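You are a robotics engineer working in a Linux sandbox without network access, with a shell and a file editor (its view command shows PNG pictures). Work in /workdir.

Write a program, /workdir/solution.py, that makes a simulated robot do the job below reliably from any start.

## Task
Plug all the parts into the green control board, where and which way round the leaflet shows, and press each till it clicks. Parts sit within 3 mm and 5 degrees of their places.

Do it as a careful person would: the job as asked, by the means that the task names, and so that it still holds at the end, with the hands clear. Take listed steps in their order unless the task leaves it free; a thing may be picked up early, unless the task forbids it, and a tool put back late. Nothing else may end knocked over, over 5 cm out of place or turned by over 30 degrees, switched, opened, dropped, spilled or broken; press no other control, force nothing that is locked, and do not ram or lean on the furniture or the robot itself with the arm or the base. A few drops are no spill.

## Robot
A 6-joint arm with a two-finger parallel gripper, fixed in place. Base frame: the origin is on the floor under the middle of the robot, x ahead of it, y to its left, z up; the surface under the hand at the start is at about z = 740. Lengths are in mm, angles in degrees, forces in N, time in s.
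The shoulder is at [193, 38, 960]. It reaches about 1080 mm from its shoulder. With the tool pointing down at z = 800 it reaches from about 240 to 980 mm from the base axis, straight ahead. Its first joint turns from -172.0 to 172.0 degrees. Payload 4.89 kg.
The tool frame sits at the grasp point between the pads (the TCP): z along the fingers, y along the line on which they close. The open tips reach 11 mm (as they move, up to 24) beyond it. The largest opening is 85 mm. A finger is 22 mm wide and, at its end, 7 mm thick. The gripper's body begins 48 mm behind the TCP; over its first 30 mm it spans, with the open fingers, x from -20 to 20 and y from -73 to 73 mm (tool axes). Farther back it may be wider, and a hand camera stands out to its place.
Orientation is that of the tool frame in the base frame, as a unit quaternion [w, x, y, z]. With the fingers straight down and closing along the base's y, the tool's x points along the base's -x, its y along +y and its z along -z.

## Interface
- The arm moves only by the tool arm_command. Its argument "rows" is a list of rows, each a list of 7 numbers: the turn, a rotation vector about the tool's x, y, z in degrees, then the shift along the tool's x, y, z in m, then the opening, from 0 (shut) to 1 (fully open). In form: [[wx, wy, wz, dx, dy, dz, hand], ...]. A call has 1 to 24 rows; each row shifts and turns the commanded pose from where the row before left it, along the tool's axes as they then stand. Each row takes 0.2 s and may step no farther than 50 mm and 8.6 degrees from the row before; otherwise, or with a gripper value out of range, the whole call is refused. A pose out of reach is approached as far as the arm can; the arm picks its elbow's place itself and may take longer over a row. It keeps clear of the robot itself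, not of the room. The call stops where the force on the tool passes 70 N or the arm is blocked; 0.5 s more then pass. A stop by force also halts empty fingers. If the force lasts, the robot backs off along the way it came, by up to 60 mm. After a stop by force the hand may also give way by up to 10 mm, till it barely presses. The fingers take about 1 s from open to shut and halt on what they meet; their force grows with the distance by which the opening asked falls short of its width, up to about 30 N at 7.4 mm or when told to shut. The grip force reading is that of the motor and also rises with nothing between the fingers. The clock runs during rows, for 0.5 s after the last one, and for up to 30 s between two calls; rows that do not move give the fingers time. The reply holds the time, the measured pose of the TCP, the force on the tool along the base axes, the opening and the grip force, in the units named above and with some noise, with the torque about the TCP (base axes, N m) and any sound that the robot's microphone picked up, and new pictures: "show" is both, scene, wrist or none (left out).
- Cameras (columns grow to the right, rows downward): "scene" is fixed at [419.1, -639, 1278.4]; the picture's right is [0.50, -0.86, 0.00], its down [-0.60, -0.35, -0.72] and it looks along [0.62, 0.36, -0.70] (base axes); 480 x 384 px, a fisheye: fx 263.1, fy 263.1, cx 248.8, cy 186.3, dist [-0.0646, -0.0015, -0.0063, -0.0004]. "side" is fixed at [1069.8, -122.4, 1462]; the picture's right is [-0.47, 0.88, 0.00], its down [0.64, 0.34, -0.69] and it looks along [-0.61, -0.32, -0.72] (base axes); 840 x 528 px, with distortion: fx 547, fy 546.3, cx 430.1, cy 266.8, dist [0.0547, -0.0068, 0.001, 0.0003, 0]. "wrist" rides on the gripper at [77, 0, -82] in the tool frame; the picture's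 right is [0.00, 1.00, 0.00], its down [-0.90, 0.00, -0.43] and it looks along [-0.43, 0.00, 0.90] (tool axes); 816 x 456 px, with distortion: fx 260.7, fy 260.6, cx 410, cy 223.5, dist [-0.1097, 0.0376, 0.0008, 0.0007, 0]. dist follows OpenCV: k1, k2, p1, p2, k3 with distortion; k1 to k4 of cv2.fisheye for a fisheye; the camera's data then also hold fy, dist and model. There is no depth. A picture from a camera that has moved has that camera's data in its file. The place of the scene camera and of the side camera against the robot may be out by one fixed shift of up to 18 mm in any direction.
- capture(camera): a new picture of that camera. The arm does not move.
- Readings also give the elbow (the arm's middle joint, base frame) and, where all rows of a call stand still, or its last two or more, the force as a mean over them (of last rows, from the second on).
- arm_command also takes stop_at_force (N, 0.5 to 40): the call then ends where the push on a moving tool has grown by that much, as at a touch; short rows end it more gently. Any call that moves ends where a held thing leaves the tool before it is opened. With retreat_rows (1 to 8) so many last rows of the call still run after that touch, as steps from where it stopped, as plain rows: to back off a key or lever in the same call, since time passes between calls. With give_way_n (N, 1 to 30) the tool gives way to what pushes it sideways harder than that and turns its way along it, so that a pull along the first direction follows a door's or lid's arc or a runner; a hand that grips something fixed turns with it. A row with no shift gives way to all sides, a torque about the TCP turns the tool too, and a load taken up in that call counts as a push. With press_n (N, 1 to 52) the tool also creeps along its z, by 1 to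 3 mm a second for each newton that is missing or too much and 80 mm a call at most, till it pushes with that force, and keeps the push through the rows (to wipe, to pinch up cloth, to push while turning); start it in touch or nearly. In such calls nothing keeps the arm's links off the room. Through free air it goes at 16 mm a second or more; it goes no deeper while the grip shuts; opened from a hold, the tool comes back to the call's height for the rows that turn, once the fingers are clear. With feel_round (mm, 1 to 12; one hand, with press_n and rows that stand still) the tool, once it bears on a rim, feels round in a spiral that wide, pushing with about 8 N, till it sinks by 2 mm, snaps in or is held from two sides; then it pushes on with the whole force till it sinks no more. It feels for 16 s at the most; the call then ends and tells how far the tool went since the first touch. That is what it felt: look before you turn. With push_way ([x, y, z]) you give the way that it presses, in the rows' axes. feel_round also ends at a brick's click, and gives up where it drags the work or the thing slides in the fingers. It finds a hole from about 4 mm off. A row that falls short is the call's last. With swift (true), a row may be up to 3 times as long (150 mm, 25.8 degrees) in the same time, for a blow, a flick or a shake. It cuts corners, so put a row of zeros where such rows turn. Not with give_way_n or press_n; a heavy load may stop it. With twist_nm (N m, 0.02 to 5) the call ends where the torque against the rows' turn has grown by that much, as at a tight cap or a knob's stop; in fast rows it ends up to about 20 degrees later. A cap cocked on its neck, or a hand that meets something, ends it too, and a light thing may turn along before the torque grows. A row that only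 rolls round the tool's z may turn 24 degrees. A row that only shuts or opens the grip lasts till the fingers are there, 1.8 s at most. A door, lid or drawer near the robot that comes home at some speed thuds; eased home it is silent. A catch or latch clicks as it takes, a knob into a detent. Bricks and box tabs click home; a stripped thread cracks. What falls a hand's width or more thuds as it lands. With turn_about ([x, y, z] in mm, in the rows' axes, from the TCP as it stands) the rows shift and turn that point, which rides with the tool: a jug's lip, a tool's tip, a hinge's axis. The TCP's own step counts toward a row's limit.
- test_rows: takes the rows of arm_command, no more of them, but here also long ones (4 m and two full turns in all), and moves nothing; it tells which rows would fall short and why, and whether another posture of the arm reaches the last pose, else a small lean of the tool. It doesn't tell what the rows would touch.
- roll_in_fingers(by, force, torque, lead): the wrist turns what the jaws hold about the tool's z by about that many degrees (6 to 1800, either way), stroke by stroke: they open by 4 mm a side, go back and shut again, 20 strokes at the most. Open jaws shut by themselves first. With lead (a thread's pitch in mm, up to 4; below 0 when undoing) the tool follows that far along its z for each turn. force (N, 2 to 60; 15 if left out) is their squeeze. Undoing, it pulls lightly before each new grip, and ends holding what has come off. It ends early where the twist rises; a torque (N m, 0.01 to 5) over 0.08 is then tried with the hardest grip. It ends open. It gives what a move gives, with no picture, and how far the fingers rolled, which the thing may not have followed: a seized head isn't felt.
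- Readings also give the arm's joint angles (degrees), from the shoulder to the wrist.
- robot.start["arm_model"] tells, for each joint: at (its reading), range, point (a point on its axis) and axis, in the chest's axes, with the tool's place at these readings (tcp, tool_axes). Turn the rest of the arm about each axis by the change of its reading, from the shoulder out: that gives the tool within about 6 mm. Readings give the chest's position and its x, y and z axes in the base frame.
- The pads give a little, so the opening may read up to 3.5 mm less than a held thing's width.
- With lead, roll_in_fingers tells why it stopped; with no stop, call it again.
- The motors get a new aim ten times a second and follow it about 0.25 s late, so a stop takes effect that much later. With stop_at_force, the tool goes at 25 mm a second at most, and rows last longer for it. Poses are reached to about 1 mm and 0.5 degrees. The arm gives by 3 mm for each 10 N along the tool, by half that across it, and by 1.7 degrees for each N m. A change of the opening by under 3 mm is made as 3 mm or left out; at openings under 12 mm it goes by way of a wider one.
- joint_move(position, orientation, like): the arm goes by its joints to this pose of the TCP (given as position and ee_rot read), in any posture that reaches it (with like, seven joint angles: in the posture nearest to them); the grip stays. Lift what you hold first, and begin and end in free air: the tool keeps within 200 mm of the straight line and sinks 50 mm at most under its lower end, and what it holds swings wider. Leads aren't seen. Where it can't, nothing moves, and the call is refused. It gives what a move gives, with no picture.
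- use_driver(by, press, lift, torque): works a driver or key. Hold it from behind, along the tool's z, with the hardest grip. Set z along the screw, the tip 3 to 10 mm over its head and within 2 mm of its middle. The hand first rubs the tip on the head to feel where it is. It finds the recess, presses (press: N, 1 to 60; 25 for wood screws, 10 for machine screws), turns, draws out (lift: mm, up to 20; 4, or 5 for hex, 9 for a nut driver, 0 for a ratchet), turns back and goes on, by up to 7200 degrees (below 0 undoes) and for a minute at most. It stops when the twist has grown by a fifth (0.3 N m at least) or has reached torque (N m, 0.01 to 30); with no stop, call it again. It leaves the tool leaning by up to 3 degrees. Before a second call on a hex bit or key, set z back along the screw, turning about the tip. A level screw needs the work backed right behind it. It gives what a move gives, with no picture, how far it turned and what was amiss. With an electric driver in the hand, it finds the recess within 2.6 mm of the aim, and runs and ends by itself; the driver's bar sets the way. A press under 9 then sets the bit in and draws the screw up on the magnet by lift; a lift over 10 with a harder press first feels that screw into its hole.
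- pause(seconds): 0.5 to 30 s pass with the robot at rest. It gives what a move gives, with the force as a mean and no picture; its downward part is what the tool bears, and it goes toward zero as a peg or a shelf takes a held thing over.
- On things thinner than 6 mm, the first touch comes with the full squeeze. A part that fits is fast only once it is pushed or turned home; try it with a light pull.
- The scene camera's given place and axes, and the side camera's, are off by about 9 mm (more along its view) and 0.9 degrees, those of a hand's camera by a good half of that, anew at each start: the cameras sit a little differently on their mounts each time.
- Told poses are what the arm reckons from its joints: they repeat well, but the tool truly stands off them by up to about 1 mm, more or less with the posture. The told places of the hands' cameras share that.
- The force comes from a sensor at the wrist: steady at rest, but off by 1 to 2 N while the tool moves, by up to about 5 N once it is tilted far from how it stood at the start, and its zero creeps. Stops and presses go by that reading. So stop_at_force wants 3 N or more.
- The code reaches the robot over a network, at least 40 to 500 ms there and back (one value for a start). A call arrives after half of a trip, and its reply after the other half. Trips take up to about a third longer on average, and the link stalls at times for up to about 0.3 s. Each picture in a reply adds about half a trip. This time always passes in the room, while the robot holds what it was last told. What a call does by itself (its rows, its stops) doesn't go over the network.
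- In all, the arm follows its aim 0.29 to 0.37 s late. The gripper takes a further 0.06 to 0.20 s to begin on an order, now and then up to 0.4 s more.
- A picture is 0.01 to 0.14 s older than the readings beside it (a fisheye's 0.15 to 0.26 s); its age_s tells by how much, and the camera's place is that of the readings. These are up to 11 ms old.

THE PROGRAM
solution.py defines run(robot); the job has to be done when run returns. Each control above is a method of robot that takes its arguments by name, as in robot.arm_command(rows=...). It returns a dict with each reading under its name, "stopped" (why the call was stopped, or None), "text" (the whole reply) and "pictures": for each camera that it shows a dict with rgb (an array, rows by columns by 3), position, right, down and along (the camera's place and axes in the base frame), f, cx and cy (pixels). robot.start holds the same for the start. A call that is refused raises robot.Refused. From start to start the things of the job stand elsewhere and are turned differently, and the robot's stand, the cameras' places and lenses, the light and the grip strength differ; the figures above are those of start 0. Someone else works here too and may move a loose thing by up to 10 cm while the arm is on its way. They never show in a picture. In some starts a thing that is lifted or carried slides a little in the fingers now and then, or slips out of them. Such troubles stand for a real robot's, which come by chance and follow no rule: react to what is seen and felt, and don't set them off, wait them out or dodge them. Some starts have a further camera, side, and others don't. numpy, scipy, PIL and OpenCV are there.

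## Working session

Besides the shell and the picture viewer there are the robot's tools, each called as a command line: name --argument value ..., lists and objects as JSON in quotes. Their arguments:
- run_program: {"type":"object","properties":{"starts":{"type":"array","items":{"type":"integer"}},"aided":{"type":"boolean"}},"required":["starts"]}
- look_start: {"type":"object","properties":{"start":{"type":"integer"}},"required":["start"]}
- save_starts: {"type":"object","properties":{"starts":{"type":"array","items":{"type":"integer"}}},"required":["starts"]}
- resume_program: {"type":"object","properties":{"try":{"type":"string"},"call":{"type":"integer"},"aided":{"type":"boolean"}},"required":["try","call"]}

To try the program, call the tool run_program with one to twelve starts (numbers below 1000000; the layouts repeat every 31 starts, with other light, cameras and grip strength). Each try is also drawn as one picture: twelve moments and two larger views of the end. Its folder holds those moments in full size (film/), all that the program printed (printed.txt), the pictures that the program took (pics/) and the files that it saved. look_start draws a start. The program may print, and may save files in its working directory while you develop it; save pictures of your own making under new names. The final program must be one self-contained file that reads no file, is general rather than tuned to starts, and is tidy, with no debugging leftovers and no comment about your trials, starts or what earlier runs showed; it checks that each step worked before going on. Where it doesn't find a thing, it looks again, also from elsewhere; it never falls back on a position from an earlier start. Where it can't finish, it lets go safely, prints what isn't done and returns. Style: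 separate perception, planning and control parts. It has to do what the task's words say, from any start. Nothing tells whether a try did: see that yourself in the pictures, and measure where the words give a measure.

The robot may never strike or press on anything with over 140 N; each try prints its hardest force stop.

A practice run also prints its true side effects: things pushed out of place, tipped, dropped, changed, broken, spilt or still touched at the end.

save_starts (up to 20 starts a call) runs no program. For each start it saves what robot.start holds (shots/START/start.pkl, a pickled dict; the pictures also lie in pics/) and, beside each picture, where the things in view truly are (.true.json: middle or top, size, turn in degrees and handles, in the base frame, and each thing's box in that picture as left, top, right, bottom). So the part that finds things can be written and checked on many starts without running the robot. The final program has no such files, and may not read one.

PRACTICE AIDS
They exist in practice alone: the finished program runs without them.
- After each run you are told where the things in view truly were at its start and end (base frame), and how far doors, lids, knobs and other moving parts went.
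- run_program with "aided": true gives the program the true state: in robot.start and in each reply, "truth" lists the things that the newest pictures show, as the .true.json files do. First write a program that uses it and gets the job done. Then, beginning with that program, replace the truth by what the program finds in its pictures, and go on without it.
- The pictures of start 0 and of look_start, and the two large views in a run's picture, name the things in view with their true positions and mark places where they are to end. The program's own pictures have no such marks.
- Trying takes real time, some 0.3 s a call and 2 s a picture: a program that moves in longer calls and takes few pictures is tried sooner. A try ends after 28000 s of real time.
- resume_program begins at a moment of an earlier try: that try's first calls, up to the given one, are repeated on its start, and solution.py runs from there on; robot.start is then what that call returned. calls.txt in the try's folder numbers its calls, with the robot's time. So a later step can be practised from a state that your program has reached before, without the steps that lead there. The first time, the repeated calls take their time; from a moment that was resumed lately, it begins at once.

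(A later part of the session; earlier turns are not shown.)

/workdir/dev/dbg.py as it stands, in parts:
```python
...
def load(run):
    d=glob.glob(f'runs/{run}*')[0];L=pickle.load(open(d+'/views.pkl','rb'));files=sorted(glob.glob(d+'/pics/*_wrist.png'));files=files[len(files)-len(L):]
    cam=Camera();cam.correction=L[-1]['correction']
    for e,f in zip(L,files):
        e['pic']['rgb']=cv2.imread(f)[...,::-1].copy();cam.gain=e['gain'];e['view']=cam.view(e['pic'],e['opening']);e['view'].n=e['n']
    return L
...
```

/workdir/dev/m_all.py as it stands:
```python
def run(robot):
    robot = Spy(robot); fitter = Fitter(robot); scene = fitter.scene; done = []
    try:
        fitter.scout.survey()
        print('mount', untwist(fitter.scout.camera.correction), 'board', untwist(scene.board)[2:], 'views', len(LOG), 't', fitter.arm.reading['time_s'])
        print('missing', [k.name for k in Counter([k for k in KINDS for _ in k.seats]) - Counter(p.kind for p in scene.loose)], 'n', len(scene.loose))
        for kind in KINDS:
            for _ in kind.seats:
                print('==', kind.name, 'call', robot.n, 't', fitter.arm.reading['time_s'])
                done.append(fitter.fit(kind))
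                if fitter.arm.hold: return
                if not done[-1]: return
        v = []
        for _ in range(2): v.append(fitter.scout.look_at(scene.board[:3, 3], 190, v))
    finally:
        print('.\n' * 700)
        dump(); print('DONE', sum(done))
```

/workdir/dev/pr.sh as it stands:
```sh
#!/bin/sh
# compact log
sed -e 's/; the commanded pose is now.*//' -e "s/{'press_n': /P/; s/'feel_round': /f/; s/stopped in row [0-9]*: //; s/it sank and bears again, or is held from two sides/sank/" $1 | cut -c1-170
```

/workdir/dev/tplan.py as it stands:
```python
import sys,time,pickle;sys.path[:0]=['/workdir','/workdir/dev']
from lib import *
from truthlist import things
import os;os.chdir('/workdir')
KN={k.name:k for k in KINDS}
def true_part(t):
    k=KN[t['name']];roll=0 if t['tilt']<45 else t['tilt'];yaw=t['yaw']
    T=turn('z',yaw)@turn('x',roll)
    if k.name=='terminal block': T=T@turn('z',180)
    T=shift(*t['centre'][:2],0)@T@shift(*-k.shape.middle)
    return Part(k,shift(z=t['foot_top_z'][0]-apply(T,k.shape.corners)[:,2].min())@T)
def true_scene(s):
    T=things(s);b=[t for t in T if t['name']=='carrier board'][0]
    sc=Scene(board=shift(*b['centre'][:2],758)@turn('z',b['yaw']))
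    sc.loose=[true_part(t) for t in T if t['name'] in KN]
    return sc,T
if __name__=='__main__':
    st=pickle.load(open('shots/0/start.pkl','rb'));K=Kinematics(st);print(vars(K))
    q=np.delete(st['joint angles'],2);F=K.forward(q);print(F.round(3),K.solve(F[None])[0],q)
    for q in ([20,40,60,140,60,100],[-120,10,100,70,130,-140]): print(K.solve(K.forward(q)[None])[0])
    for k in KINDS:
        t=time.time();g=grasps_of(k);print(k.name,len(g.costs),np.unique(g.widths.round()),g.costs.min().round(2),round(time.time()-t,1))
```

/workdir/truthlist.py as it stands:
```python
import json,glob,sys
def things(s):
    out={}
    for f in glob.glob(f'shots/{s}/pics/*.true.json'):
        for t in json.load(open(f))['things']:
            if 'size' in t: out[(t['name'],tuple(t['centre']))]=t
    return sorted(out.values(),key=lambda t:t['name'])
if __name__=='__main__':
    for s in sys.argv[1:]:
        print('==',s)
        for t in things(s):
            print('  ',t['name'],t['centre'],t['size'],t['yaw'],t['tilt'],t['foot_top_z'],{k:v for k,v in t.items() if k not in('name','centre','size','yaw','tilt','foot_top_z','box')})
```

```bash
cd /workdir && sed -i "s/print('.\\\\n' \* 700)/print(' ' * 3000)/" dev/m_all.py && grep -n "3000" dev/m_all.py; sed -i 's/| cut -c1-170/| grep -v "^\\.\\?\\s*$" | cut -c1-170/' dev/pr.sh; dev/pr.sh runs/013_start5/printed.txt | head -150
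```

```text
16:        print(' ' * 3000)
  v8 board [ 0.08 -0.07 -0.26  0.29] 6
  v8 felt 755.71 758.18
  v8 calibrated 52 [ -0.33   0.01  -0.33  -6.65   3.38 -14.82] [ 690.19 -534.71  758.05]
  v8 found terminal block [ 504.63 -524.04  746.57] [ev 1403 c 0.63 o 0.64 q 0.40 f 0.60]
  v8 found distance sensor [ 537.34 -406.77  746.84] [ev 3167 c 0.77 o 0.73 q 0.56 f 0.35]
  v8 found buzzer [ 825.32 -411.99  749.21] [ev 598 c 0.72 o 0.48 q 0.35 f 0.40]
  v8 found display module [ 845.22 -564.11  749.67] [ev 2331 c 0.70 o 0.70 q 0.49 f 0.13]
  v8 found processor module [ 717.14 -344.66  749.36] [ev 1374 c 0.47 o 0.52 q 0.24 f 0.21]
  v8 found speed knob [ 563.05 -652.85  748.91] [ev 1467 c 0.75 o 0.76 q 0.58 f 0.40]
  v8 found motor driver [ 642.21 -355.63  750.68] [ev 374 c 0.74 o 0.65 q 0.48 f 0.43]
  v9 found terminal block [ 489.3  -347.88  747.01] [ev 1375 c 0.63 o 0.66 q 0.42 f 0.70]
  v10 found buzzer [ 855.49 -467.07  748.55] [ev 498 c 0.66 o 0.70 q 0.46 f 0.40]
  v11 found relay [ 821.09 -348.05  747.81] [ev 1272 c 0.57 o 0.71 q 0.40 f 0.40]
  v11 found blade fuse [ 891.77 -394.99  742.28] [ev 725 c 0.61 o 0.66 q 0.40 f 0.16]
  v11 found radio module [ 836.62 -404.85  749.23] [ev 726 c 0.76 o 0.74 q 0.56 f 0.42]
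  v12 found relay [ 505.14 -692.1   747.98] [ev 1554 c 0.65 o 0.73 q 0.47 f 0.40]
  v16 found radio module [ 881.08 -259.96  752.07] [ev 1426 c 0.54 o 0.46 q 0.25 f 0.40]
  v19 found display module [ 362.97 -260.49  759.91] [ev 2064 c 0.49 o 0.46 q 0.22 f 0.05]
  v23 found motor driver [ 442.93 -380.55  750.53] [ev 244 c 0.66 o 0.48 q 0.31 f 0.40]
mount [ -0.33   0.01  -0.33  -6.65   3.38 -14.82] board [-179.21  690.19 -534.71  758.05] views 24 t 179.2
missing [] n 16
== processor module call 55 t 179.2
  v25 study processor module [ev 2531 c 0.56 o 0.61 q 0.34 f 0.40] up [-0.  0.  1.] moved 0.91
  v25 plan processor module socket [19.7] [0.43] [0.3] lean 0.06 then 0.00 tips 9.00
  v26 confirm [-0.05 -0.09 -0.11 -0.27 -0.07 -0.58] [ev 2007 c 0.54 o 0.56 q 0.30 f 0.36]
  v26 touch 8.42 None
  v26 grip 19.60 19.70 [-0.8, -0.1, 0.7] [ 0.07  0.32 -0.17 -0.02 -0.4  -0.28]
  v27 TRUE-held d(tool) [ 1.48 -0.41 -0.3 ] tilt 0 vs 0.1 yaw 24.0 vs 23.8
  v28 TRUE-held d(tool) [ 2.34  0.18 -0.16] tilt 0 vs 0.1 yaw -179.0 vs -178.8
  v28 in hand 0.00 [0. 0. 0.] 0.6358414 down [-0.01 -0.    1.  ]
  v28 board [ 0.07 -0.29  0.07  0.14] 7
  v28 enter [-0.07 -0.5   4.2 ] [0.3, -0.4, 0.4]
   #82 t240.9 P10.0} heard=None went=None F=[-1.9, 1.9, 9.5] w=19.6 :: None
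  v28 enter [ 0.03 -0.4   4.1 ] [-1.9, 1.9, 9.5]
   #83 t248.0 P10.0, f3.0} heard=None went=[-0.4, 1.3, -3.3] F=[-0.7, -0.6, 1.4] w=19.6 :: sank
   #84 t250.1 P20.0} heard=snap went=None F=[-4.1, 3.4, 20.6] w=19.6 :: None
  v28 pressed True [ 0.46 -0.78  0.17] [ 0.13  0.2  -0.8 ] [-0.4, -0.6, 0.1]
  v28 pull 1.50 2.58 0.00
  v28 pull 3 5.58 0.00
== motor driver call 93 t 264.1
  v30 study motor driver [ev 382 c 0.70 o 0.67 q 0.47 f 0.46] up [0. 0. 1.] moved 0.56
  v30 plan motor driver socket [17.8] [0.5] [0.26] lean 0.04 then 0.00 tips 7.80
  v31 confirm [-0.04  0.04 -0.28  0.97 -0.01 -0.29] [ev 266 c 0.48 o 0.27 q 0.13 f 0.60]
  v31 touch 7.52 None
  v31 grip 16.70 17.80 [-0.6, -0.2, 0.2] [-0.09 -0.39 -0.05 -0.75 -0.29  0.14]
  v32 TRUE-held d(tool) [-0.23  0.36 -0.56] tilt 0 vs 0.1 yaw -146.0 vs -145.7
  v33 TRUE-held d(tool) [0.68 0.58 0.57] tilt 0 vs 0.2 yaw -179.0 vs -179.4
  v33 in hand 0.00 [0.4 0.  0.3] 0.6741909 down [ 0.01 -0.    1.  ]
  v33 board [ 0.04  0.58 -0.43  0.17] 5
  v33 enter [-0.32  0.47  5.1 ] [-0.9, 0.1, 0.3]
   #121 t316.4 P10.0} heard=None went=None F=[-5.3, 4.6, 10.7] w=16.7 :: None
  v33 enter [-0.32  0.37  5.1 ] [-5.3, 4.6, 10.7]
   #122 t323.2 P10.0, f3.0} heard=None went=[-1.7, 0.5, -3.3] F=[-0.7, 0.0, 1.3] w=16.7 :: sank
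   #123 t325.2 P20.0} heard=snap went=None F=[-3.2, 3.9, 19.4] w=16.7 :: None
  v33 pressed True [ 1.05 -1.43  0.21] [-1.72  0.37  0.2 ] [-0.4, -0.3, 0.2]
  v33 pull 1.50 2.93 0.00
  v33 pull 3 5.74 0.00
== motor driver call 132 t 339.6
  v35 study motor driver [ev 541 c 0.67 o 0.61 q 0.41 f 0.52] up [-0. -0.  1.] moved 0.57
  v35 plan motor driver socket [17.8] [0.5] [0.26] lean 0.09 then 0.00 tips 7.41
  v36 confirm [ 0.05 -0.06  1.9   1.09 -0.44  0.03] [ev 463 c 0.57 o 0.27 q 0.16 f 0.38]
  v36 touch 7.46 None
  v36 grip 17.30 17.80 [-0.7, 0.4, -0.4] [ 0.26 -0.44  0.2   0.1   0.15 -0.34]
  v37 TRUE-held d(tool) [-0.34  0.41 -0.34] tilt 0 vs 0.3 yaw -175.0 vs -174.5
  v38 TRUE-held d(tool) [-0.45  0.15  0.18] tilt 0 vs 0.4 yaw -180.0 vs -179.2
  v38 in hand 0.00 [0. 0. 0.] 0.92252046 down [0.01 0.01 1.  ]
  v38 board [-0.11  0.4  -0.25  0.03] 3
  v38 enter [ 0.11 -0.31  4.89] [-0.9, 0.2, -0.1]
   #156 t380.5 P10.0} heard=None went=None F=[-2.8, 2.5, 9.5] w=16.7 :: None
  v38 enter [ 0.01 -0.31  4.69] [-2.8, 2.5, 9.5]
   #157 t388.9 P10.0, f3.0} heard=None went=[-1.9, 0.1, -4.0] F=[-0.3, 0.3, 0.8] w=16.7 :: sank
   #158 t390.9 P20.0} heard=snap went=None F=[-4.2, 4.9, 19.7] w=16.7 :: None
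  v38 pressed True [-0.22 -0.59 -0.24] [-2.09 -0.41 -0.71] [-0.5, 0.4, 2.3]
  v38 pull 1.50 -0.07 0.00
  v38 pull 3 5.75 0.00
== radio module call 167 t 404.8
  v40 study radio module [ev 915 c 0.35 o 0.46 q 0.16 f 0.40] up [-0.89 -0.   -0.45] moved 0.75
  v41 study radio module [ev 759 c 0.31 o 0.42 q 0.13 f 0.40] up [-0.89 -0.   -0.45] moved 0.77
  v42 study radio module [ev 772 c 0.31 o 0.43 q 0.14 f 0.39] up [-0.89 -0.   -0.45] moved 1.73
  v44 study radio module [ev 1046 c 0.84 o 0.74 q 0.62 f 0.40] up [-0.  1. -0.] moved 0.18
  v46 study buzzer [ev -32 c 0.81 o 0.32 q 0.26 f 0.40] up [-0.95  0.31 -0.  ] moved 4.75
  v48 study blade fuse [ev 1073 c 0.78 o 0.84 q 0.65 f 0.56] up [-0.  1. -0.] moved 27.21
  v48 plan blade fuse bench [18.8] [2.56] [1.45] lean 5.06 then 5.00 tips 1.70
  v49 confirm [-0.08  0.07  0.04 -0.3  -0.47 -0.56] [ev 958 c 0.69 o 0.88 q 0.61 f 0.82]
  v49 touch 1.27 None
  v49 grip 18.40 18.80 [-0.4, -0.2, -0.3] [-0.37 -0.28  0.38  0.4  -0.27  0.18]
  v50 TRUE-held d(tool) [ 1.36 -0.09 -0.57] tilt 90 vs 89.9 yaw -94.0 vs -93.9
  v51 TRUE-held d(tool) [1.37 0.58 0.34] tilt 90 vs 90.5 yaw -151.0 vs -150.0
  v51 in hand 0.00 [0. 0. 0.] 0.64222515 down [0.1  0.   0.99]
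  v51 set down bench 3.00
  v53 study radio module [ev 1533 c 0.79 o 0.75 q 0.59 f 0.45] up [ 0.  1. -0.] moved 0.24
  v53 plan radio module bench [29.7] [1.2] [1.58] lean 4.86 then 5.00 tips 5.19
  v54 confirm [-0.2  -0.91 -0.    0.31 -0.22  0.47] [ev 2219 c 0.82 o 0.86 q 0.71 f 0.36]
  v54 touch 4.96 None
  v54 grip 30.10 29.70 [-0.7, 0.5, 0.2] [ 0.27 -0.01  0.16  0.27 -0.16 -0.51]
  v55 TRUE-held d(tool) [ 1.07 -0.13 -0.07] tilt 91 vs 89.9 yaw 84.0 vs 82.7
  v56 TRUE-held d(tool) [ 1.1  -0.76 -0.04] tilt 91 vs 89.8 yaw -29.0 vs -29.8
  v56 in hand 0.00 [0. 0. 0.] 0.8900404 down [ 0.09 -0.01  1.  ]
  v56 set down bench 0.65
   #231 t547.1 {} heard=thud went=None F=[-0.5, -0.2, -0.6] w=35.6 :: None
  v58 study radio module [ev -743 c 0.03 o 0.07 q 0.00 f 0.36] up [ 0.  1. -0.] moved 0.86
  v59 board [0. 0. 0. 0.] 0
  v60 refind [ 0.02  0.99  0.39 -0.23] 12
  v60 found radio module [ 568.75 -144.17  757.06] [ev 1302 c 0.69 o 0.32 q 0.22 f 0.40]
  v62 study radio module [ev -238 c 0.00 o 0.08 q 0.00 f 0.40] up [ 0.4   0.34 -0.85] moved 1.37
  v63 board [0. 0. 0. 0.] 0
  v64 refind [-0.03 -0.03  0.09 -0.08] 11
  v65 found radio module [ 253.12 -200.04  749.12] [ev 1593 c 0.67 o 0.47 q 0.32 f 0.40]
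  v65 found radio module [ 268.76 -218.27  749.14] [ev 1267 c 0.79 o 0.35 q 0.28 f 0.40]
  v67 study radio module [ev -64 c 0.00 o 0.06 q 0.00 f 0.40] up [-0.39 -0.   -0.92] moved 0.45
  v69 study radio module [ev 302 c 0.39 o 0.10 q 0.04 f 0.40] up [ 0. -0.  1.] moved 30.48
  v70 study radio module [ev 1193 c 0.37 o 0.07 q 0.03 f 0.40] up [-0.39 -0.   -0.92] moved 1.39
  v71 study display module [ev 2229 c 0.54 o 0.37 q 0.20 f 0.03] up [ 0.  1. -0.] moved 24.87
  v73 study terminal block [ev 1410 c 0.65 o 0.81 q 0.53 f 0.67] up [-0.    1.   -0.01] moved 0.56
  v75 study distance sensor [ev 3512 c 0.74 o 0.82 q 0.61 f 0.41] up [-0.  1. -0.] moved 0.66
  v77 study display module [ev 2845 c 0.72 o 0.68 q 0.49 f 0.17] up [0.   0.01 1.  ] moved 0.32
  v79 study speed knob [ev 1209 c 0.66 o 0.74 q 0.49 f 0.40] up [-0. -0.  1.] moved 0.34
  v81 study terminal block [ev 1540 c 0.69 o 0.79 q 0.55 f 0.70] up [-0.    1.   -0.01] moved 0.55
  v83 study buzzer [ev 877 c 0.81 o 0.71 q 0.57 f 0.40] up [-0. -0.  1.] moved 0.46
  v85 study relay [ev 1603 c 0.74 o 0.74 q 0.55 f 0.40] up [-0.  1.  0.] moved 0.28
  v87 study relay [ev 1793 c 0.77 o 0.73 q 0.56 f 0.40] up [0. 1. 0.] moved 0.69
  v89 study display module [ev -207 c 0.06 o 0.05 q 0.00 f 0.10] up [-1.    0.   -0.01] moved 0.36
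  v91 study blade fuse [ev 1042 c 0.78 o 0.78 q 0.61 f 0.71] up [0.09 1.   0.01] moved 2.76
  v92 board [0. 0. 0. 0.] 0
  v93 refind [ 0.01  0.03 -0.07 -0.13] 12
  v93 found radio module [ 488.45 -283.01  757.75] [ev 887 c 0.42 o 0.55 q 0.23 f 0.40]
  v95 study radio module [ev -197 c 0.00 o 0.19 q 0.00 f 0.40] up [ 0.68  0.06 -0.73] moved 1.59
  v96 board [0. 0. 0. 0.] 0
  v97 refind [-0.   -0.25  0.13  0.04] 11
radio module: it wasn't found
  v128 board [0. 0. 0. 0.] 0
  v129 refind [ 0.01  0.18 -0.03  0.14] 12
  v129 found radio module [ 665.21 -235.97  757.89] [ev 1750 c 0.82 o 0.32 q 0.26 f 0.40]
  v131 study radio module [ev -163 c 0.00 o 0.09 q 0.00 f 0.40] up [ 0.63  0.4  -0.67] moved 0.71
  v132 board [0. 0. 0. 0.] 0
  v133 refind [ 0.01 -0.19 -0.07 -0.18] 12
  v133 found radio module [ 845.14 -269.47  752.06] [ev 1827 c 0.67 o 0.51 q 0.34 f 0.40]
  v133 found radio module [ 797.82 -257.74  748.98] [ev 1012 c 0.40 o 0.57 q 0.23 f 0.40]
  v135 study radio module [ev 299 c 0.14 o 0.07 q 0.01 f 0.40] up [-0.39 -0.   -0.92] moved 4.03
  v136 study radio module [ev 110 c 0.10 o 0.08 q 0.01 f 0.40] up [-0.39 -0.   -0.92] moved 2.31
  v137 study radio module [ev 194 c 0.09 o 0.14 q 0.01 f 0.40] up [-0.39  0.   -0.92] moved 2.53
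  v139 study radio module [ev -159 c 0.03 o 0.30 q 0.01 f 0.40] up [-0.89 -0.   -0.45] moved 1.30
  v141 study terminal block [ev 1540 c 0.70 o 0.81 q 0.57 f 0.73] up [-0.    1.   -0.01] moved 0.32
  v143 study distance sensor [ev 4290 c 0.86 o 0.83 q 0.71 f 0.35] up [-0.  1. -0.] moved 0.14
  v145 study display module [ev 2493 c 0.72 o 0.74 q 0.53 f 0.23] up [ 0.01 -0.    1.  ] moved 0.34
  v147 study speed knob [ev 1243 c 0.73 o 0.75 q 0.55 f 0.40] up [-0.  0.  1.] moved 0.41
  v149 study terminal block [ev 1490 c 0.67 o 0.70 q 0.47 f 0.71] up [-0.    1.   -0.01] moved 0.49
  v151 study buzzer [ev 867 c 0.80 o 0.68 q 0.55 f 0.40] up [-0. -0.  1.] moved 0.45
  v153 study relay [ev 1674 c 0.75 o 0.73 q 0.54 f 0.40] up [0. 1. 0.] moved 0.73
  v155 study relay [ev 1479 c 0.62 o 0.67 q 0.42 f 0.40] up [-0.  1.  0.] moved 0.48
```

View /workdir/runs/013_start5/film.png

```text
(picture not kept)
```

```bash
cd /workdir && for s in 0 3 8; do dev/pr.sh runs/013_start$s/printed.txt | grep -E "felt|calibrated|missing|mount"; done; dev/pr.sh runs/013_start8/printed.txt | sed -n '/== processor/,$p' | grep -vE "pull|touch .* None|confirm" | cut -c1-140
```

```text
  v8 felt 757.93 758.63
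  v8 calibrated 61 [-0.09 -0.41 -0.22 -1.44  1.35  4.31] [ 655.83 -516.81  758.55]
mount [-0.09 -0.41 -0.22 -1.44  1.35  4.31] board [-173.05  655.83 -516.81  758.55] views 12 t 90.9
missing [] n 13
  v8 felt 757.34 758.01
  v8 calibrated 56 [ 0.05 -0.06  0.39 -3.79  0.85  4.31] [445.86 640.69 757.91]
mount [ 0.05 -0.06  0.39 -3.79  0.85  4.31] board [-89.75 445.86 640.69 757.91] views 11 t 89.0
missing [] n 13
  v8 felt 756.67 757.07
  v8 calibrated 62 [ 0.24  0.02 -0.34 -0.57  0.95 -7.75] [ 777.46 -482.43  756.98]
mount [ 0.24  0.02 -0.34 -0.57  0.95 -7.75] board [ 175.74  777.46 -482.43  756.98] views 12 t 92.1
missing [] n 13
== processor module call 29 t 92.1
  v13 study processor module [ev 2149 c 0.52 o 0.59 q 0.31 f 0.28] up [ 0. -0.  1.] moved 0.44
  v13 plan processor module socket [19.7] [0.43] [0.3] lean 0.07 then 0.00 tips 8.75
processor module: the part isn't where it was seen
  v16 study processor module [ev -3896 c 0.16 o 0.01 q 0.00 f 0.03] up [-0. -0.  1.] moved 1.63
  v17 board [0.04 0.07 0.45 0.78] 6
  v17 found processor module [ 667.1  -303.69  748.59] [ev 2093 c 0.52 o 0.59 q 0.31 f 0.26]
  v17 found buzzer [ 872.78 -332.34  748.89] [ev 403 c 0.68 o 0.60 q 0.41 f 0.40]
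  v19 study processor module [ev 2288 c 0.54 o 0.61 q 0.33 f 0.25] up [-0.  0.  1.] moved 0.29
  v19 plan processor module socket [19.7] [0.52] [0.28] lean 5.09 then 5.00 tips 8.60
  v20 grip 20.10 19.70 [0.4, -0.1, 0.6] [-0.22  0.02  0.01  0.32 -0.63  0.58]
  v21 TRUE-held d(tool) [ 0.04  0.27 -0.06] tilt 0 vs 0.3 yaw 164.0 vs 163.1
  v22 TRUE-held d(tool) [-1.28  0.99 -0.8 ] tilt 0 vs 0.2 yaw 176.0 vs 175.6
  v22 in hand 0.00 [0. 0. 0.] 0.71680546 down [0.09 0.   1.  ]
  v22 board [-0.07  0.17 -0.08 -0.45] 8
  v22 enter [0.04 0.31 1.21] [0.4, -0.6, 1.6]
  v22 enter [0.04 0.31 1.21] [0.4, -0.6, 1.6]
   #69 t181.2 P20.0} heard=snap went=None F=[-2.1, 2.1, 18.4] w=20.1 :: None
  v22 pressed True [-0.08 -0.06 -0.03] [ 0.44  0.21 -0.09] [0.5, -0.5, 0.7]
== motor driver call 78 t 193.8
  v24 study motor driver [ev 364 c 0.74 o 0.71 q 0.52 f 0.66] up [-0. -0.  1.] moved 0.69
  v24 plan motor driver socket [17.8] [0.5] [0.26] lean 0.09 then 0.00 tips 7.66
  v25 grip 17.70 17.80 [0.2, -0.4, 1.0] [-0.48  0.29  0.08  0.18 -0.32 -0.53]
  v26 TRUE-held d(tool) [-0.23 -0.14 -1.45] tilt 0 vs 0.5 yaw -47.0 vs -47.6
  v27 TRUE-held d(tool) [ 0.36  0.38 -1.46] tilt 1 vs 0.3 yaw 176.0 vs 176.0
  v27 in hand 0.00 [0. 0. 0.] 0.790196 down [-0.  0.  1.]
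  v27 board [-0.02 -0.2  -0.31  0.04] 8
  v27 enter [-0.12  0.47  0.61] [0.3, 0.1, 0.5]
  v27 enter [-0.12  0.47  0.61] [0.3, 0.1, 0.5]
   #104 t239.6 P20.0} heard=snap went=None F=[-4.5, 3.7, 19.3] w=16.8 :: None
  v27 pressed True [-0.46 -0.27 -0.06] [-0.02 -0.03 -0.59] [-0.1, -0.5, 0.6]
== motor driver call 113 t 252.1
  v29 study motor driver [ev 539 c 0.66 o 0.70 q 0.46 f 0.76] up [-0. -0.  1.] moved 0.92
  v29 plan motor driver socket [17.8] [0.5] [0.26] lean 0.03 then 0.00 tips 7.99
  v30 grip 18.00 17.80 [0.2, 0.0, 0.3] [ 0.35 -0.01 -0.04 -0.41 -0.2   0.18]
  v31 TRUE-held d(tool) [ 0.48  0.38 -1.06] tilt 0 vs 0.4 yaw -23.0 vs -22.8
  v32 TRUE-held d(tool) [ 1.16 -0.52 -1.32] tilt 1 vs 0.2 yaw 176.0 vs 175.8
  v32 in hand 0.00 [0. 0. 0.] 0.82032645 down [-0. -0.  1.]
  v32 board [ 0.    0.08 -0.04  0.07] 8
  v32 enter [0.52 0.03 4.25] [0.2, -0.3, 0.5]
   #139 t294.6 P10.0} heard=None went=None F=[-2.6, 1.7, 9.9] w=18.0 :: None
  v32 enter [ 0.32 -0.07  4.15] [-2.6, 1.7, 9.9]
   #140 t299.9 P10.0, f3.0} heard=None went=[0.2, 0.3, -3.3] F=[0.1, -0.5, 1.6] w=18.0 :: sank
   #141 t301.8 P20.0} heard=snap went=None F=[-5.5, 4.2, 19.6] w=18.0 :: None
  v32 pressed True [-0.72 -0.88  0.28] [ 0.32  0.23 -0.65] [-0.5, 0.1, 0.1]
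== radio module call 150 t 314.4
  v34 study radio module [ev 2006 c 0.83 o 0.77 q 0.63 f 0.44] up [ 0.  1. -0.] moved 0.79
  v34 plan radio module bench [29.7] [2.73] [6.4] lean 25.05 then 65.00 tips 1.79
  v35 grip 30.00 29.70 [0.6, -0.1, 2.0] [-0.39 -0.29 -0.05 -0.48 -0.23 -0.21]
  v36 TRUE-held d(tool) [-0.91  0.41 -0.02] tilt 91 vs 90.0 yaw -75.0 vs -75.6
  v37 TRUE-held d(tool) [-0.03 -0.34 -0.89] tilt 1 vs 0.4 yaw -29.0 vs -30.1
  v37 in hand 0.00 [0. 0. 0.] 0.52210057 down [-0.9   0.    0.43]
  v37 set down bench 1.11
  v39 study radio module [ev 1178 c 0.60 o 0.62 q 0.37 f 0.40] up [-0. -0.  1.] moved 0.58
  v39 plan radio module socket [17.8] [0.5] [0.27] lean 10.02 then 10.00 tips 8.68
  v40 grip 17.70 17.80 [0.2, 0.7, 0.1] [ 0.26 -0.24  0.21  0.43  0.2  -0.35]
  v41 TRUE-held d(tool) [-0.19  0.25 -0.82] tilt 0 vs 0.3 yaw -29.0 vs -29.3
  v42 TRUE-held d(tool) [ 0.29 -0.83 -1.37] tilt 1 vs 0.2 yaw 176.0 vs 175.8
  v42 in hand 0.00 [0. 0. 0.] 0.6196464 down [-0.17 -0.    0.99]
  v42 board [-0.02 -0.21  0.12 -0.31] 2
  v42 enter [ 0.08 -0.28  3.87] [0.3, -0.1, 0.1]
   #201 t402.9 P10.0} heard=None went=None F=[-2.2, 2.3, 9.7] w=18.0 :: None
  v42 enter [-0.12 -0.18  0.77] [-2.2, 2.3, 9.7]
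   #202 t404.8 P20.0} heard=snap went=None F=[-4.7, 4.0, 20.1] w=18.0 :: None
  v42 pressed True [ 0.04  0.24 -0.06] [-0.22  0.12 -0.43] [-0.6, 0.0, 0.3]
== relay call 211 t 417.6
  v44 study relay [ev 1769 c 0.75 o 0.76 q 0.57 f 0.40] up [-0.  1.  0.] moved 1.10
  v44 plan relay socket [18.79] [1.69] [2.41] lean 44.96 then 45.00 tips 5.93
  v45 grip 18.90 18.79 [0.4, -0.2, 3.3] [ 0.14 -0.17  0.1   0.1   0.11 -0.02]
  v46 TRUE-held d(tool) [-0.33 -0.02 -1.76] tilt 90 vs 90.0 yaw -113.0 vs 66.5
  v47 TRUE-held d(tool) [ 0.39 -0.72 -2.7 ] tilt 0 vs 0.2 yaw -4.0 vs 175.5
  v47 in hand 0.00 [0. 0. 0.] 0.67643124 down [-0.71 -0.    0.71]
  v47 board [-0.01  0.21 -0.06 -0.1 ] 3
  v47 enter [0.17 0.06 3.03] [-0.9, 0.3, 1.3]
   #240 t470.7 P10.0} heard=None went=None F=[-0.9, -1.0, 10.2] w=18.9 :: None
  v47 enter [ 0.17 -0.14 -0.97] [-0.9, -1.0, 10.2]
   #241 t472.6 P20.0} heard=snap went=None F=[-2.6, -0.4, 19.7] w=18.9 :: None
  v47 pressed True [-0.14  0.1  -0.  ] [ 0.07 -0.54 -1.57] [0.8, -2.0, 1.4]
== relay call 250 t 485.8
  v49 study relay [ev 1911 c 0.78 o 0.80 q 0.62 f 0.40] up [0. 1. 0.] moved 0.68
  v49 plan relay socket [18.8] [1.43] [1.39] lean 59.99 then 30.00 tips 3.25
  v50 grip 18.90 18.80 [-1.7, 2.4, 1.5] [ 0.04 -0.06  0.21 -0.06 -0.49 -0.04]
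  v51 TRUE-held d(tool) [ 0.94 -0.51 -0.54] tilt 90 vs 90.1 yaw 169.0 vs 169.1
  v52 TRUE-held d(tool) [ 0.13  0.29 -1.14] tilt 0 vs 0.1 yaw -4.0 vs -4.3
  v52 in hand 0.00 [0. 0. 0.] 0.8210761 down [0.5  0.   0.87]
  v52 board [ 0.1   0.07 -0.22 -0.04] 7
  v52 enter [0.51 0.11 1.32] [-0.9, 0.5, 1.2]
  v52 enter [0.51 0.11 1.32] [-0.9, 0.5, 1.2]
   #277 t529.7 P20.0} heard=snap went=None F=[-4.8, 3.0, 19.2] w=18.9 :: None
  v52 pressed True [ 0.15 -0.14  0.43] [ 0.11 -0.19 -0.08] [-0.4, 0.4, -1.4]
== terminal block call 286 t 542.3
  v54 study terminal block [ev 1587 c 0.70 o 0.69 q 0.49 f 0.73] up [-0.    1.   -0.01] moved 0.28
  v54 plan terminal block socket [20.59] [2.13] [2.68] lean 50.44 then 40.00 tips 3.95
  v55 grip 20.70 20.59 [-0.5, -0.1, 2.9] [-0.    0.17  0.07 -0.77  0.46  0.06]
  v56 TRUE-held d(tool) [-0.79  0.83 -1.61] tilt 90 vs 90.5 yaw -120.0 vs 59.1
  v57 TRUE-held d(tool) [ 0.12 -0.14 -1.98] tilt 1 vs 0.2 yaw -4.0 vs 175.8
  v57 in hand 0.00 [0. 0. 0.] 0.5862248 down [-0.65  0.    0.76]
  v57 board [-0.14 -0.3   0.12  0.95] 6
  v57 enter [ 0.27 -0.11  4.  ] [-1.5, 0.9, 1.0]
   #316 t596.2 P10.0} heard=None went=None F=[-3.5, 2.0, 10.0] w=20.7 :: None
  v57 enter [ 0.27  0.19 -0.7 ] [-3.5, 2.0, 10.0]
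   #317 t598.2 P20.0} heard=snap went=None F=[-8.6, 4.7, 19.6] w=20.7 :: None
  v57 pressed True [ 0.16 -0.02 -0.09] [-0.03 -0.21 -1.8 ] [-1.9, 0.9, 1.0]
== terminal block call 326 t 611.2
  v59 study terminal block [ev 1641 c 0.74 o 0.79 q 0.58 f 0.79] up [-0.    1.   -0.01] moved 0.56
  v59 plan terminal block socket [20.6] [1.94] [1.97] lean 65.61 then 25.00 tips 4.51
  v60 grip 20.70 20.60 [-1.7, 4.9, -0.5] [ 0.32 -0.09  0.01  0.08  0.04 -1.13]
  v61 TRUE-held d(tool) [-0.07  0.56 -1.09] tilt 90 vs 90.5 yaw 68.0 vs 68.6
  v62 TRUE-held d(tool) [ 0.03  0.78 -1.82] tilt 1 vs 0.3 yaw -4.0 vs -4.3
  v62 in hand 0.00 [0. 0. 0.] 0.8464939 down [ 0.42 -0.    0.91]
  v62 board [-0.02  0.3   0.25 -1.13] 12
  v62 enter [ 0.2  -0.14  1.03] [-0.7, 0.0, 1.7]
  v62 enter [ 0.2  -0.14  1.03] [-0.7, 0.0, 1.7]
   #355 t656.9 P20.0} heard=snap went=None F=[-5.8, 2.9, 18.3] w=20.7 :: None
  v62 pressed True [-0.1  -0.17 -0.14] [ 0.1  -0.34 -0.37] [-0.9, -0.2, 1.3]
== blade fuse call 364 t 670.1
  v64 study blade fuse [ev 982 c 0.73 o 0.85 q 0.62 f 0.63] up [ 0.  1. -0.] moved 1.40
  v64 plan blade fuse bench [18.8] [2.82] [1.3] lean 4.95 then 5.00 tips 1.45
  v65 touch 0.78 0.46
  v65 grip 18.90 18.80 [-0.6, 0.0, 0.8] [ 0.4  -0.23  0.2  -0.3  -0.17 -0.07]
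  v66 TRUE-held d(tool) [ 0.36  0.79 -1.4 ] tilt 90 vs 89.9 yaw -166.0 vs -166.7
  v67 TRUE-held d(tool) [ 0.89  1.24 -1.68] tilt 90 vs 90.1 yaw 151.0 vs 150.0
  v67 in hand 0.00 [0. 0. 0.] 0.6839124 down [-0.08  0.    1.  ]
  v67 set down bench 3.00
  v69 study blade fuse [ev 1009 c 0.75 o 0.87 q 0.65 f 0.79] up [-0.05 -1.    0.02] moved 1.69
  v69 plan blade fuse socket [18.8] [3.57] [1.89] lean 64.16 then 25.00 tips 1.14
  v70 touch 0.50 0.09
  v70 grip 18.90 18.80 [-1.8, 3.6, 1.8] [-0.2   0.09  0.05 -0.17  0.98  0.42]
  v71 TRUE-held d(tool) [ 1.   -0.46 -1.59] tilt 90 vs 90.0 yaw 150.0 vs -31.0
  v72 TRUE-held d(tool) [ 0.23  0.28 -1.03] tilt 0 vs 0.1 yaw -4.0 vs 175.3
  v72 in hand 0.00 [0. 0. 0.] 0.70997655 down [0.42 0.   0.91]
  v72 board [-0.01  0.02  0.24  0.13] 12
  v72 enter [ 0.28 -0.41  5.65] [-1.2, 0.1, 2.4]
   #416 t762.6 P10.0} heard=None went=None F=[-3.6, 2.0, 9.6] w=18.9 :: None
  v72 enter [ 0.38 -0.11  4.65] [-3.6, 2.0, 9.6]
   #417 t768.3 P10.0, f3.0} heard=None went=[-0.3, 0.6, -1.5] F=[0.2, -0.3, 2.4] w=18.9 :: sank
   #418 t770.2 P20.0} heard=snap went=None F=[-5.0, 3.7, 19.6] w=18.9 :: None
  v72 pressed True [-0.39 -0.49  0.83] [-0.12  0.29 -0.95] [-0.7, 0.8, 1.2]
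== display module call 427 t 782.8
  v74 study display module [ev 3212 c 0.76 o 0.82 q 0.63 f 0.38] up [-0.01 -0.01  1.  ] moved 1.22
  v74 plan display module socket [29.6] [0.47] [0.26] lean 5.35 then 5.00 tips 10.63
  v75 grip 30.00 29.60 [-0.1, 0.2, 0.9] [ 0.25  0.39 -0.17  0.32  0.65  0.  ]
  v76 TRUE-held d(tool) [ 0.19  0.32 -1.16] tilt 0 vs 0.2 yaw 174.0 vs 173.5
  v77 TRUE-held d(tool) [-0.2   0.63 -1.49] tilt 0 vs 0.5 yaw 176.0 vs 175.3
  v77 in hand 0.00 [0. 0. 0.] 0.87500256 down [0.07 0.01 1.  ]
  v77 board [-0.01  0.02 -0.    0.04] 10
  v77 enter [ 0.35 -0.41  3.61] [0.3, -0.1, 0.6]
   #454 t831.6 P10.0} heard=None went=None F=[-1.3, 1.5, 10.3] w=30.0 :: None
  v77 enter [ 0.65 -0.41  0.51] [-1.3, 1.5, 10.3]
   #455 t833.5 P20.0} heard=snap went=None F=[-3.9, 3.6, 18.8] w=30.0 :: None
  v77 pressed True [ 0.05 -0.09  0.06] [ 0.45 -0.01 -0.39] [-0.2, 0.2, 0.3]
== buzzer call 464 t 846.2
  v79 study buzzer [ev -1455 c 0.07 o 0.01 q 0.00 f 0.40] up [-0.95  0.31  0.  ] moved 1.16
  v81 study buzzer [ev 1065 c 0.81 o 0.73 q 0.59 f 0.40] up [-0.  0.  1.] moved 0.22
  v81 plan buzzer socket [18.72] [1.1] [0.55] lean 4.99 then 5.00 tips 5.66
  v82 grip 18.90 18.72 [0.0, 0.4, 0.9] [ 0.16  0.04 -0.06  0.22 -0.05 -0.18]
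  v83 TRUE-held d(tool) [-1.32  0.53 -1.61] tilt 0 vs 0.2 yaw 115.0 vs 41.9
  v84 TRUE-held d(tool) [-0.8   1.45 -1.59] tilt 1 vs 0.1 yaw 141.0 vs 67.1
  v84 in hand 0.00 [0. 0. 0.] 0.7574243 down [0.08 0.   1.  ]
  v84 board [-0.05  0.05  0.03  0.09] 9
  v84 enter [-0.04 -0.09  0.57] [0.7, 0.2, 1.7]
  v84 enter [-0.04 -0.09  0.57] [0.7, 0.2, 1.7]
   #498 t901.4 P20.0} heard=snap went=None F=[-4.0, 3.5, 20.2] w=18.9 :: None
  v84 pressed True [ 0.07  0.04 -0.07] [ 0.06  0.01 -0.83] [-0.2, 0.4, -1.1]
== distance sensor call 507 t 914.2
  v86 study distance sensor [ev 4023 c 0.82 o 0.88 q 0.72 f 0.31] up [-0.  1. -0.] moved 0.43
  v86 plan distance sensor socket [44.99] [0.85] [1.53] lean 45.17 then 45.00 tips 1.13
  v87 grip 44.70 44.99 [0.0, 0.4, 4.0] [ 0.15 -0.    0.13 -0.06  0.26 -0.89]
  v88 TRUE-held d(tool) [-0.6   1.06 -1.15] tilt 90 vs 90.0 yaw -133.0 vs -133.5
  v89 TRUE-held d(tool) [ 0.71  0.48 -0.86] tilt 0 vs 0.4 yaw 176.0 vs 175.3
  v89 in hand 0.00 [0. 0. 0.] 0.7011426 down [-0.71  0.01  0.71]
  v89 board [-0.17 -0.24  0.39  0.83] 3
  v89 enter [-0.14 -0.03  4.8 ] [1.2, 1.5, 2.6]
   #535 t963.3 P10.0} heard=None went=None F=[0.9, 2.2, 6.7] w=44.7 :: None
  v89 enter [-0.14  0.07 -0.2 ] [0.9, 2.2, 6.7]
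   #536 t965.2 P20.0} heard=snap went=None F=[0.8, 0.5, 17.8] w=44.7 :: None
  v89 pressed True [-0.05 -0.07  0.08] [-0.04 -0.43 -1.1 ] [3.5, -0.9, 2.0]
== speed knob call 545 t 977.7
  v91 study speed knob [ev 1487 c 0.81 o 0.75 q 0.61 f 0.40] up [-0. -0.  1.] moved 0.85
  v91 plan speed knob socket [19.22] [0.85] [0.42] lean 0.10 then 0.00 tips 4.16
  v92 grip 18.90 19.22 [-0.2, 0.6, 1.1] [ 0.3  -0.13 -0.1   0.24  0.15  0.03]
  v93 TRUE-held d(tool) [-0.17  0.32 -0.8 ] tilt 0 vs 0.3 yaw 95.0 vs -36.0
  v94 TRUE-held d(tool) [-0.53  0.64 -0.88] tilt 0 vs 0.3 yaw -143.0 vs 85.6
  v94 in hand 0.00 [0. 0. 0.] 0.47689566 down [-0.  0.  1.]
  v94 board [ 0.09  0.07 -0.4  -0.87] 7
  v94 enter [-0.29 -0.4   1.7 ] [0.2, 0.3, 1.8]
  v94 enter [-0.29 -0.4   1.7 ] [0.2, 0.3, 1.8]
   #569 t1021.9 P20.0} heard=snap went=None F=[-4.7, 3.8, 20.0] w=18.9 :: None
  v94 pressed True [0.11 0.01 0.05] [-0.19  0.1   0.5 ] [-0.7, 0.4, 1.3]
mem MB 449
cpu 121
DONE 13
```

```bash
cd /workdir && dev/pr.sh runs/013_start3/printed.txt | sed -n '/== processor/,$p' | grep -vE "pull|touch .* None" | cut -c1-140 | head -70; cat dev/dbg.py dev/t7.py
```

```text
== processor module call 26 t 89.0
  v12 study processor module [ev 2086 c 0.50 o 0.59 q 0.29 f 0.26] up [-0. -0.  1.] moved 1.18
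  v13 study processor module [ev 1940 c 0.48 o 0.57 q 0.27 f 0.25] up [-0.  0.  1.] moved 1.24
  v14 study processor module [ev 1950 c 0.50 o 0.60 q 0.30 f 0.36] up [-0.  0.  1.] moved 1.17
  v14 plan processor module socket [19.69] [0.52] [0.41] lean 4.77 then 5.00 tips 9.00
  v15 confirm [-0.09 -0.18 -0.05  0.4   0.31 -0.18] [ev 1306 c 0.40 o 0.66 q 0.26 f 0.30]
  v15 grip 19.60 19.69 [-0.1, 0.5, 0.3] [ 0.21  0.2   0.23 -0.64  0.57  0.12]
  v16 TRUE-held d(tool) [ 0.49 -0.85  0.09] tilt 0 vs 0.1 yaw 35.0 vs 35.2
  v17 TRUE-held d(tool) [-0.14  0.34  2.81] tilt 1 vs 0.2 yaw -90.0 vs -89.8
  v17 in hand 0.00 [0.68 0.   1.36] 0.56694394 down [0.08 0.   1.  ]
  v17 board [-0.02  0.26  0.24  0.12] 8
  v17 enter [-0.35  0.48  1.76] [0.3, 0.8, 1.6]
  v17 enter [-0.35  0.48  1.76] [0.3, 0.8, 1.6]
   #58 t157.8 P20.0} heard=snap went=None F=[-2.5, -5.0, 19.0] w=19.6 :: None
  v17 pressed True [-0.23  0.18 -0.  ] [-0.15  0.38  0.56] [0.5, -0.1, 0.3]
== motor driver call 67 t 170.3
  v19 study motor driver [ev 603 c 0.67 o 0.71 q 0.48 f 0.75] up [-0.  0.  1.] moved 0.55
  v19 plan motor driver socket [17.8] [0.5] [0.26] lean 0.01 then 0.00 tips 7.84
  v20 confirm [ 0.05  0.05  0.35 -0.03 -0.07 -0.32] [ev 280 c 0.53 o 0.78 q 0.41 f 0.77]
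  v20 grip 17.60 17.80 [0.6, 0.0, 0.7] [-0.32  0.26  0.37  0.24 -0.53 -0.49]
  v21 TRUE-held d(tool) [-0.51 -0.95 -0.73] tilt 0 vs 0.4 yaw 7.0 vs 6.5
  v22 TRUE-held d(tool) [-1.07 -0.09 -0.87] tilt 0 vs 0.1 yaw -90.0 vs -89.9
  v22 in hand 0.00 [0. 0. 0.] 0.8121927 down [-0.01 -0.    1.  ]
  v22 board [ 0.    0.01 -0.39 -0.23] 7
  v22 enter [-0.12 -0.58  4.89] [0.4, 0.8, -0.1]
   #95 t218.8 P10.0} heard=None went=None F=[-2.1, -1.4, 10.2] w=16.8 :: None
  v22 enter [ 0.38 -0.08  4.39] [-2.1, -1.4, 10.2]
   #96 t226.1 P10.0, f3.0} heard=None went=[-0.2, -0.8, -3.2] F=[0.8, 0.3, 0.4] w=16.8 :: sank
   #97 t228.0 P20.0} heard=snap went=None F=[-3.6, -2.5, 19.1] w=16.8 :: None
  v22 pressed True [ 0.24  1.77 -0.25] [ 0.28 -0.38 -0.31] [-0.3, 1.0, 2.5]
== motor driver call 106 t 240.7
  v24 study motor driver [ev 692 c 0.70 o 0.78 q 0.54 f 0.63] up [-0. -0.  1.] moved 0.37
  v24 plan motor driver socket [17.8] [0.5] [0.26] lean 0.06 then 0.00 tips 7.74
  v25 confirm [ 0.05  0.    0.14 -0.59  0.01 -0.13] [ev 733 c 0.56 o 0.65 q 0.37 f 0.63]
  v25 grip 17.90 17.80 [0.4, 0.6, -0.2] [ 0.25 -0.07 -0.09  0.31  0.13 -0.19]
  v26 TRUE-held d(tool) [ 0.17 -0.51 -0.62] tilt 0 vs 0.3 yaw -161.0 vs -161.5
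  v27 TRUE-held d(tool) [ 0.91 -0.25 -0.38] tilt 0 vs 0.0 yaw -90.0 vs -89.7
  v27 in hand 0.00 [0. 0. 0.] 0.78706473 down [0. 0. 1.]
  v27 board [-0.02  0.26 -0.48  0.81] 6
  v27 enter [0.62 0.53 3.78] [-0.5, 0.4, 0.2]
   #129 t276.8 P10.0} heard=None went=None F=[-3.1, -1.9, 11.1] w=17.6 :: None
  v27 enter [0.42 0.63 3.68] [-3.1, -1.9, 11.1]
   #130 t284.1 P10.0, f3.0} heard=None went=[-0.4, -1.1, -3.2] F=[0.2, 0.4, 0.9] w=17.6 :: sank
   #131 t286.0 P20.0} heard=snap went=None F=[-4.3, -3.4, 20.0] w=16.8 :: None
  v27 pressed True [-0.16 -1.55 -0.27] [ 0.32 -0.27 -0.72] [-0.6, 0.0, 2.6]
== radio module call 140 t 298.8
  v29 study radio module [ev 2161 c 0.82 o 0.84 q 0.69 f 0.42] up [-0.  1. -0.] moved 0.94
  v31 study blade fuse [ev 1082 c 0.77 o 0.86 q 0.66 f 0.68] up [0. 1. 0.] moved 1.59
mem MB 473
cpu 70
DONE 3
Traceback (most recent call last):
  File "solution.py", line 2374, in run
    done.append(fitter.fit(kind))
                ~~~~~~~~~~^^^^^^
  File "solution.py", line 2119, in fit
    self.handle(kind)
    ~~~~~~~~~~~^^^^^^
  File "solution.py", line 2140, in handle
    self.make_room(part)
    ~~~~~~~~~~~~~~^^^^^^
  File "solution.py", line 2149, in make_room
    plan = planner.plan_pick(other, planner.rests_at(planner.free_spots(avoid=part.middle)))
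  File "solution.py", line 1554, in plan_pick
    leg = self.first_leg(grasps[usable], (costs + grasps.costs)[usable], goals) if len(usable) else None
          ~~~~~~~~~~~~~~^^^^^^^^^^^^^^^^^^^^^^^^^^^^^^^^^^^^^^^^^^^^^^^^^^^^^^^
import sys,time,pickle,os,json;sys.path[:0]=['/workdir','/workdir/dev'];os.chdir('/workdir')
from lib import *
from tplan import true_part,true_scene,KN,things as truth_things
np.set_printoptions(precision=2,suppress=True,linewidth=160)
def crop(view,P,half,n):
    P=np.array(P,float);al=unit(P-view.origin);r=view.pose[:3,0];r=unit(r-al*(r@al));d=np.cross(al,r)
    g=(np.arange(n)+.5-n/2)*2*half/n;u,v=np.meshgrid(g,g)
    im,seen=view.sample(P+u[...,None]*r+v[...,None]*d);im[~seen]*=(1,.6,.6)
    im=((im.clip(0,255)/255.)**.75*255).astype(np.uint8)
    def to(Q):
        e=Q-view.origin;e=e/(e@al)[:,None]*norm(P-view.origin)
        return np.c_[e@r,e@d]*n/2/half+n/2-.5
    return im,to
def overlay(view,shape,T,half=None,n=236,things=(),text=''):
    im,to=crop(view,apply(T,shape.middle),half or shape.radius*1.25,n)
    tr=trace_outline(shape,T,view,1.5,things);P,w=tr.points,tr.weights
    for q,ww in zip(to(apply(T,P)),w): cv2.circle(im,(int(q[0]*16),int(q[1]*16)),15,(int(255*(1-ww)),int(255*ww),int(255*ww)),-1,cv2.LINE_AA,4)
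    for i,t in enumerate(text.split('\n')): cv2.putText(im,t,(3,12+13*i),0,.4,(255,255,0),1,cv2.LINE_AA)
    return im
def sheet(ims,cols=8,name='pics/m.png'):
    ims=list(ims)+[ims[0]*0]*(-len(ims)%cols)
    cv2.imwrite(name,np.vstack([np.hstack(ims[i:i+cols]) for i in range(0,len(ims),cols)])[...,::-1])
import glob
def load(run):
    d=glob.glob(f'runs/{run}*')[0];L=pickle.load(open(d+'/views.pkl','rb'));files=sorted(glob.glob(d+'/pics/*_wrist.png'));files=files[len(files)-len(L):]
    cam=Camera();cam.correction=L[-1]['correction']
    for e,f in zip(L,files):
        e['pic']['rgb']=cv2.imread(f)[...,::-1].copy();cam.gain=e['gain'];e['view']=cam.view(e['pic'],e['opening']);e['view'].n=e['n']
    return L
def scene_of(e):
    return Scene(board=e['board'],leaflet=e['leaflet'],holder=e['holder'],loose=[Part(KN[n],T) for n,T in e['loose']],seated=[(KN[n],s) for n,s in e['seated']])
from dbg import *
from scipy.spatial import Delaunay
LF=pickle.load(open('dev/leaflets.pkl','rb'))
K=Kinematics(pickle.load(open('shots/0/start.pkl','rb')))
def desc(T): return '%s%2.0f'%('H' if T[2,0]>0 else 'L',angle_between(T[:3,2],-UP))
for s in map(int,sys.argv[1:]):
    t0=time.time();sc,T=true_scene(s);sc.leaflet,sc.holder=LF[s]
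    hull=Delaunay(np.vstack([[p.middle[:2] for p in sc.loose],apply(sc.board,BOARD.corners)[:,:2]]))
    g=apply(sc.bench,np.array(list(product(range(-400,401,20),range(-400,401,20),[0]))));sc.bench_points=g[hull.find_simplex(g[:,:2])>=0]
    out=[];cur=shift(400,0,1050)@turn('y',180)
    for k in KINDS:
        for _ in k.seats:
            cands=[p for p in sc.loose if p.kind is k]
            if not cands: out.append(k.name[:4]+':absent');continue
            part=cands[0];txt=k.name[:4]+':'
            for leg in range(4):
                P=Planner(K,sc,k,part);r=P.plan_pick(part,P.sockets())
                if r is None: txt+='***FAIL(r=%d)'%norm(part.middle[:2]-K.base[:2]);sc.loose.remove(part);break
                g,tool,st=r;put=P.plan_put(g,st)
                c1=P.costs(tool[None],g.widths,3)[0];c2=P.options(st,g)[0][0]
                txt+='%s%s>%s%s'%('xyz'[np.abs(g.tools[0][:3,1]).argmax()],desc(tool),desc(put),'' if st.role=='socket' else '['+st.role+']')
                if c1+c2+g.costs[0]>7.5: txt+='(%.1f,%.1f,%.1f)'%(c1,g.costs[0],c2)
                if Navigator(K,sc,g.widths[0]+20).route(cur,hover_over(tool)) is None: txt+='!R1'
                sc.loose.remove(part)
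                if Navigator(K,sc,g.widths[0],apply(inverse(g.tools[0]),k.shape.corners)).route(hover_over(tool),hover_over(put)) is None: txt+='!R2'
                cur=hover_over(put)
                if st.role=='socket': sc.seated.append((k,st.seat));break
                part=Part(k,st.pose);sc.loose.append(part)
            out.append(txt)
    print(s,' '.join(out),round(time.time()-t0),flush=True)
```

```bash
cd /workdir && ls runs/013_start5 | head; sed -n 18,26p runs/013_start5/calls.txt | cut -c1-250; cat dev/tplan.py; python3 - <<'E'
import json
t=json.load(open('shots/5/pics/000_scene.true.json')) if False else None
import glob;print(glob.glob('shots/5/*'),glob.glob('shots/5/pics/*'))
E
```

```text
calls.txt
film
film.png
pics
printed.txt
solution.py
views.pkl
18 52.4 s arm_command
19 53.4 s arm_command
20 56.0 s arm_command
21 59.8 s arm_command
22 61.3 s arm_command
23 79.5 s arm_command
24 80.5 s arm_command
25 87.2 s arm_command
26 88.2 s arm_command
import sys,time,pickle;sys.path[:0]=['/workdir','/workdir/dev']
from lib import *
from truthlist import things
import os;os.chdir('/workdir')
KN={k.name:k for k in KINDS}
def true_part(t):
    k=KN[t['name']];roll=0 if t['tilt']<45 else t['tilt'];yaw=t['yaw']
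    T=turn('z',yaw)@turn('x',roll)
    if k.name=='terminal block': T=T@turn('z',180)
    T=shift(*t['centre'][:2],0)@T@shift(*-k.shape.middle)
    return Part(k,shift(z=t['foot_top_z'][0]-apply(T,k.shape.corners)[:,2].min())@T)
def true_scene(s):
    T=things(s);b=[t for t in T if t['name']=='carrier board'][0]
    sc=Scene(board=shift(*b['centre'][:2],758)@turn('z',b['yaw']))
    sc.loose=[true_part(t) for t in T if t['name'] in KN]
    return sc,T
if __name__=='__main__':
    st=pickle.load(open('shots/0/start.pkl','rb'));K=Kinematics(st);print(vars(K))
    q=np.delete(st['joint angles'],2);F=K.forward(q);print(F.round(3),K.solve(F[None])[0],q)
    for q in ([20,40,60,140,60,100],[-120,10,100,70,130,-140]): print(K.solve(K.forward(q)[None])[0])
    for k in KINDS:
        t=time.time();g=grasps_of(k);print(k.name,len(g.costs),np.unique(g.widths.round()),g.costs.min().round(2),round(time.time()-t,1))
['shots/5/start.pkl', 'shots/5/pics'] ['shots/5/pics/000_wrist.true.json', 'shots/5/pics/000_scene.png', 'shots/5/pics/000_side.true.json', 'shots/5/pics/000_wrist.json', 'shots/5/pics/000_scene.json', 'shots/5/pics/000_scene.true.json', 'shots/5/pics/000_wrist.png', 'shots/5/pics/000_side.json', 'shots/5/pics/000_side.png']
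```

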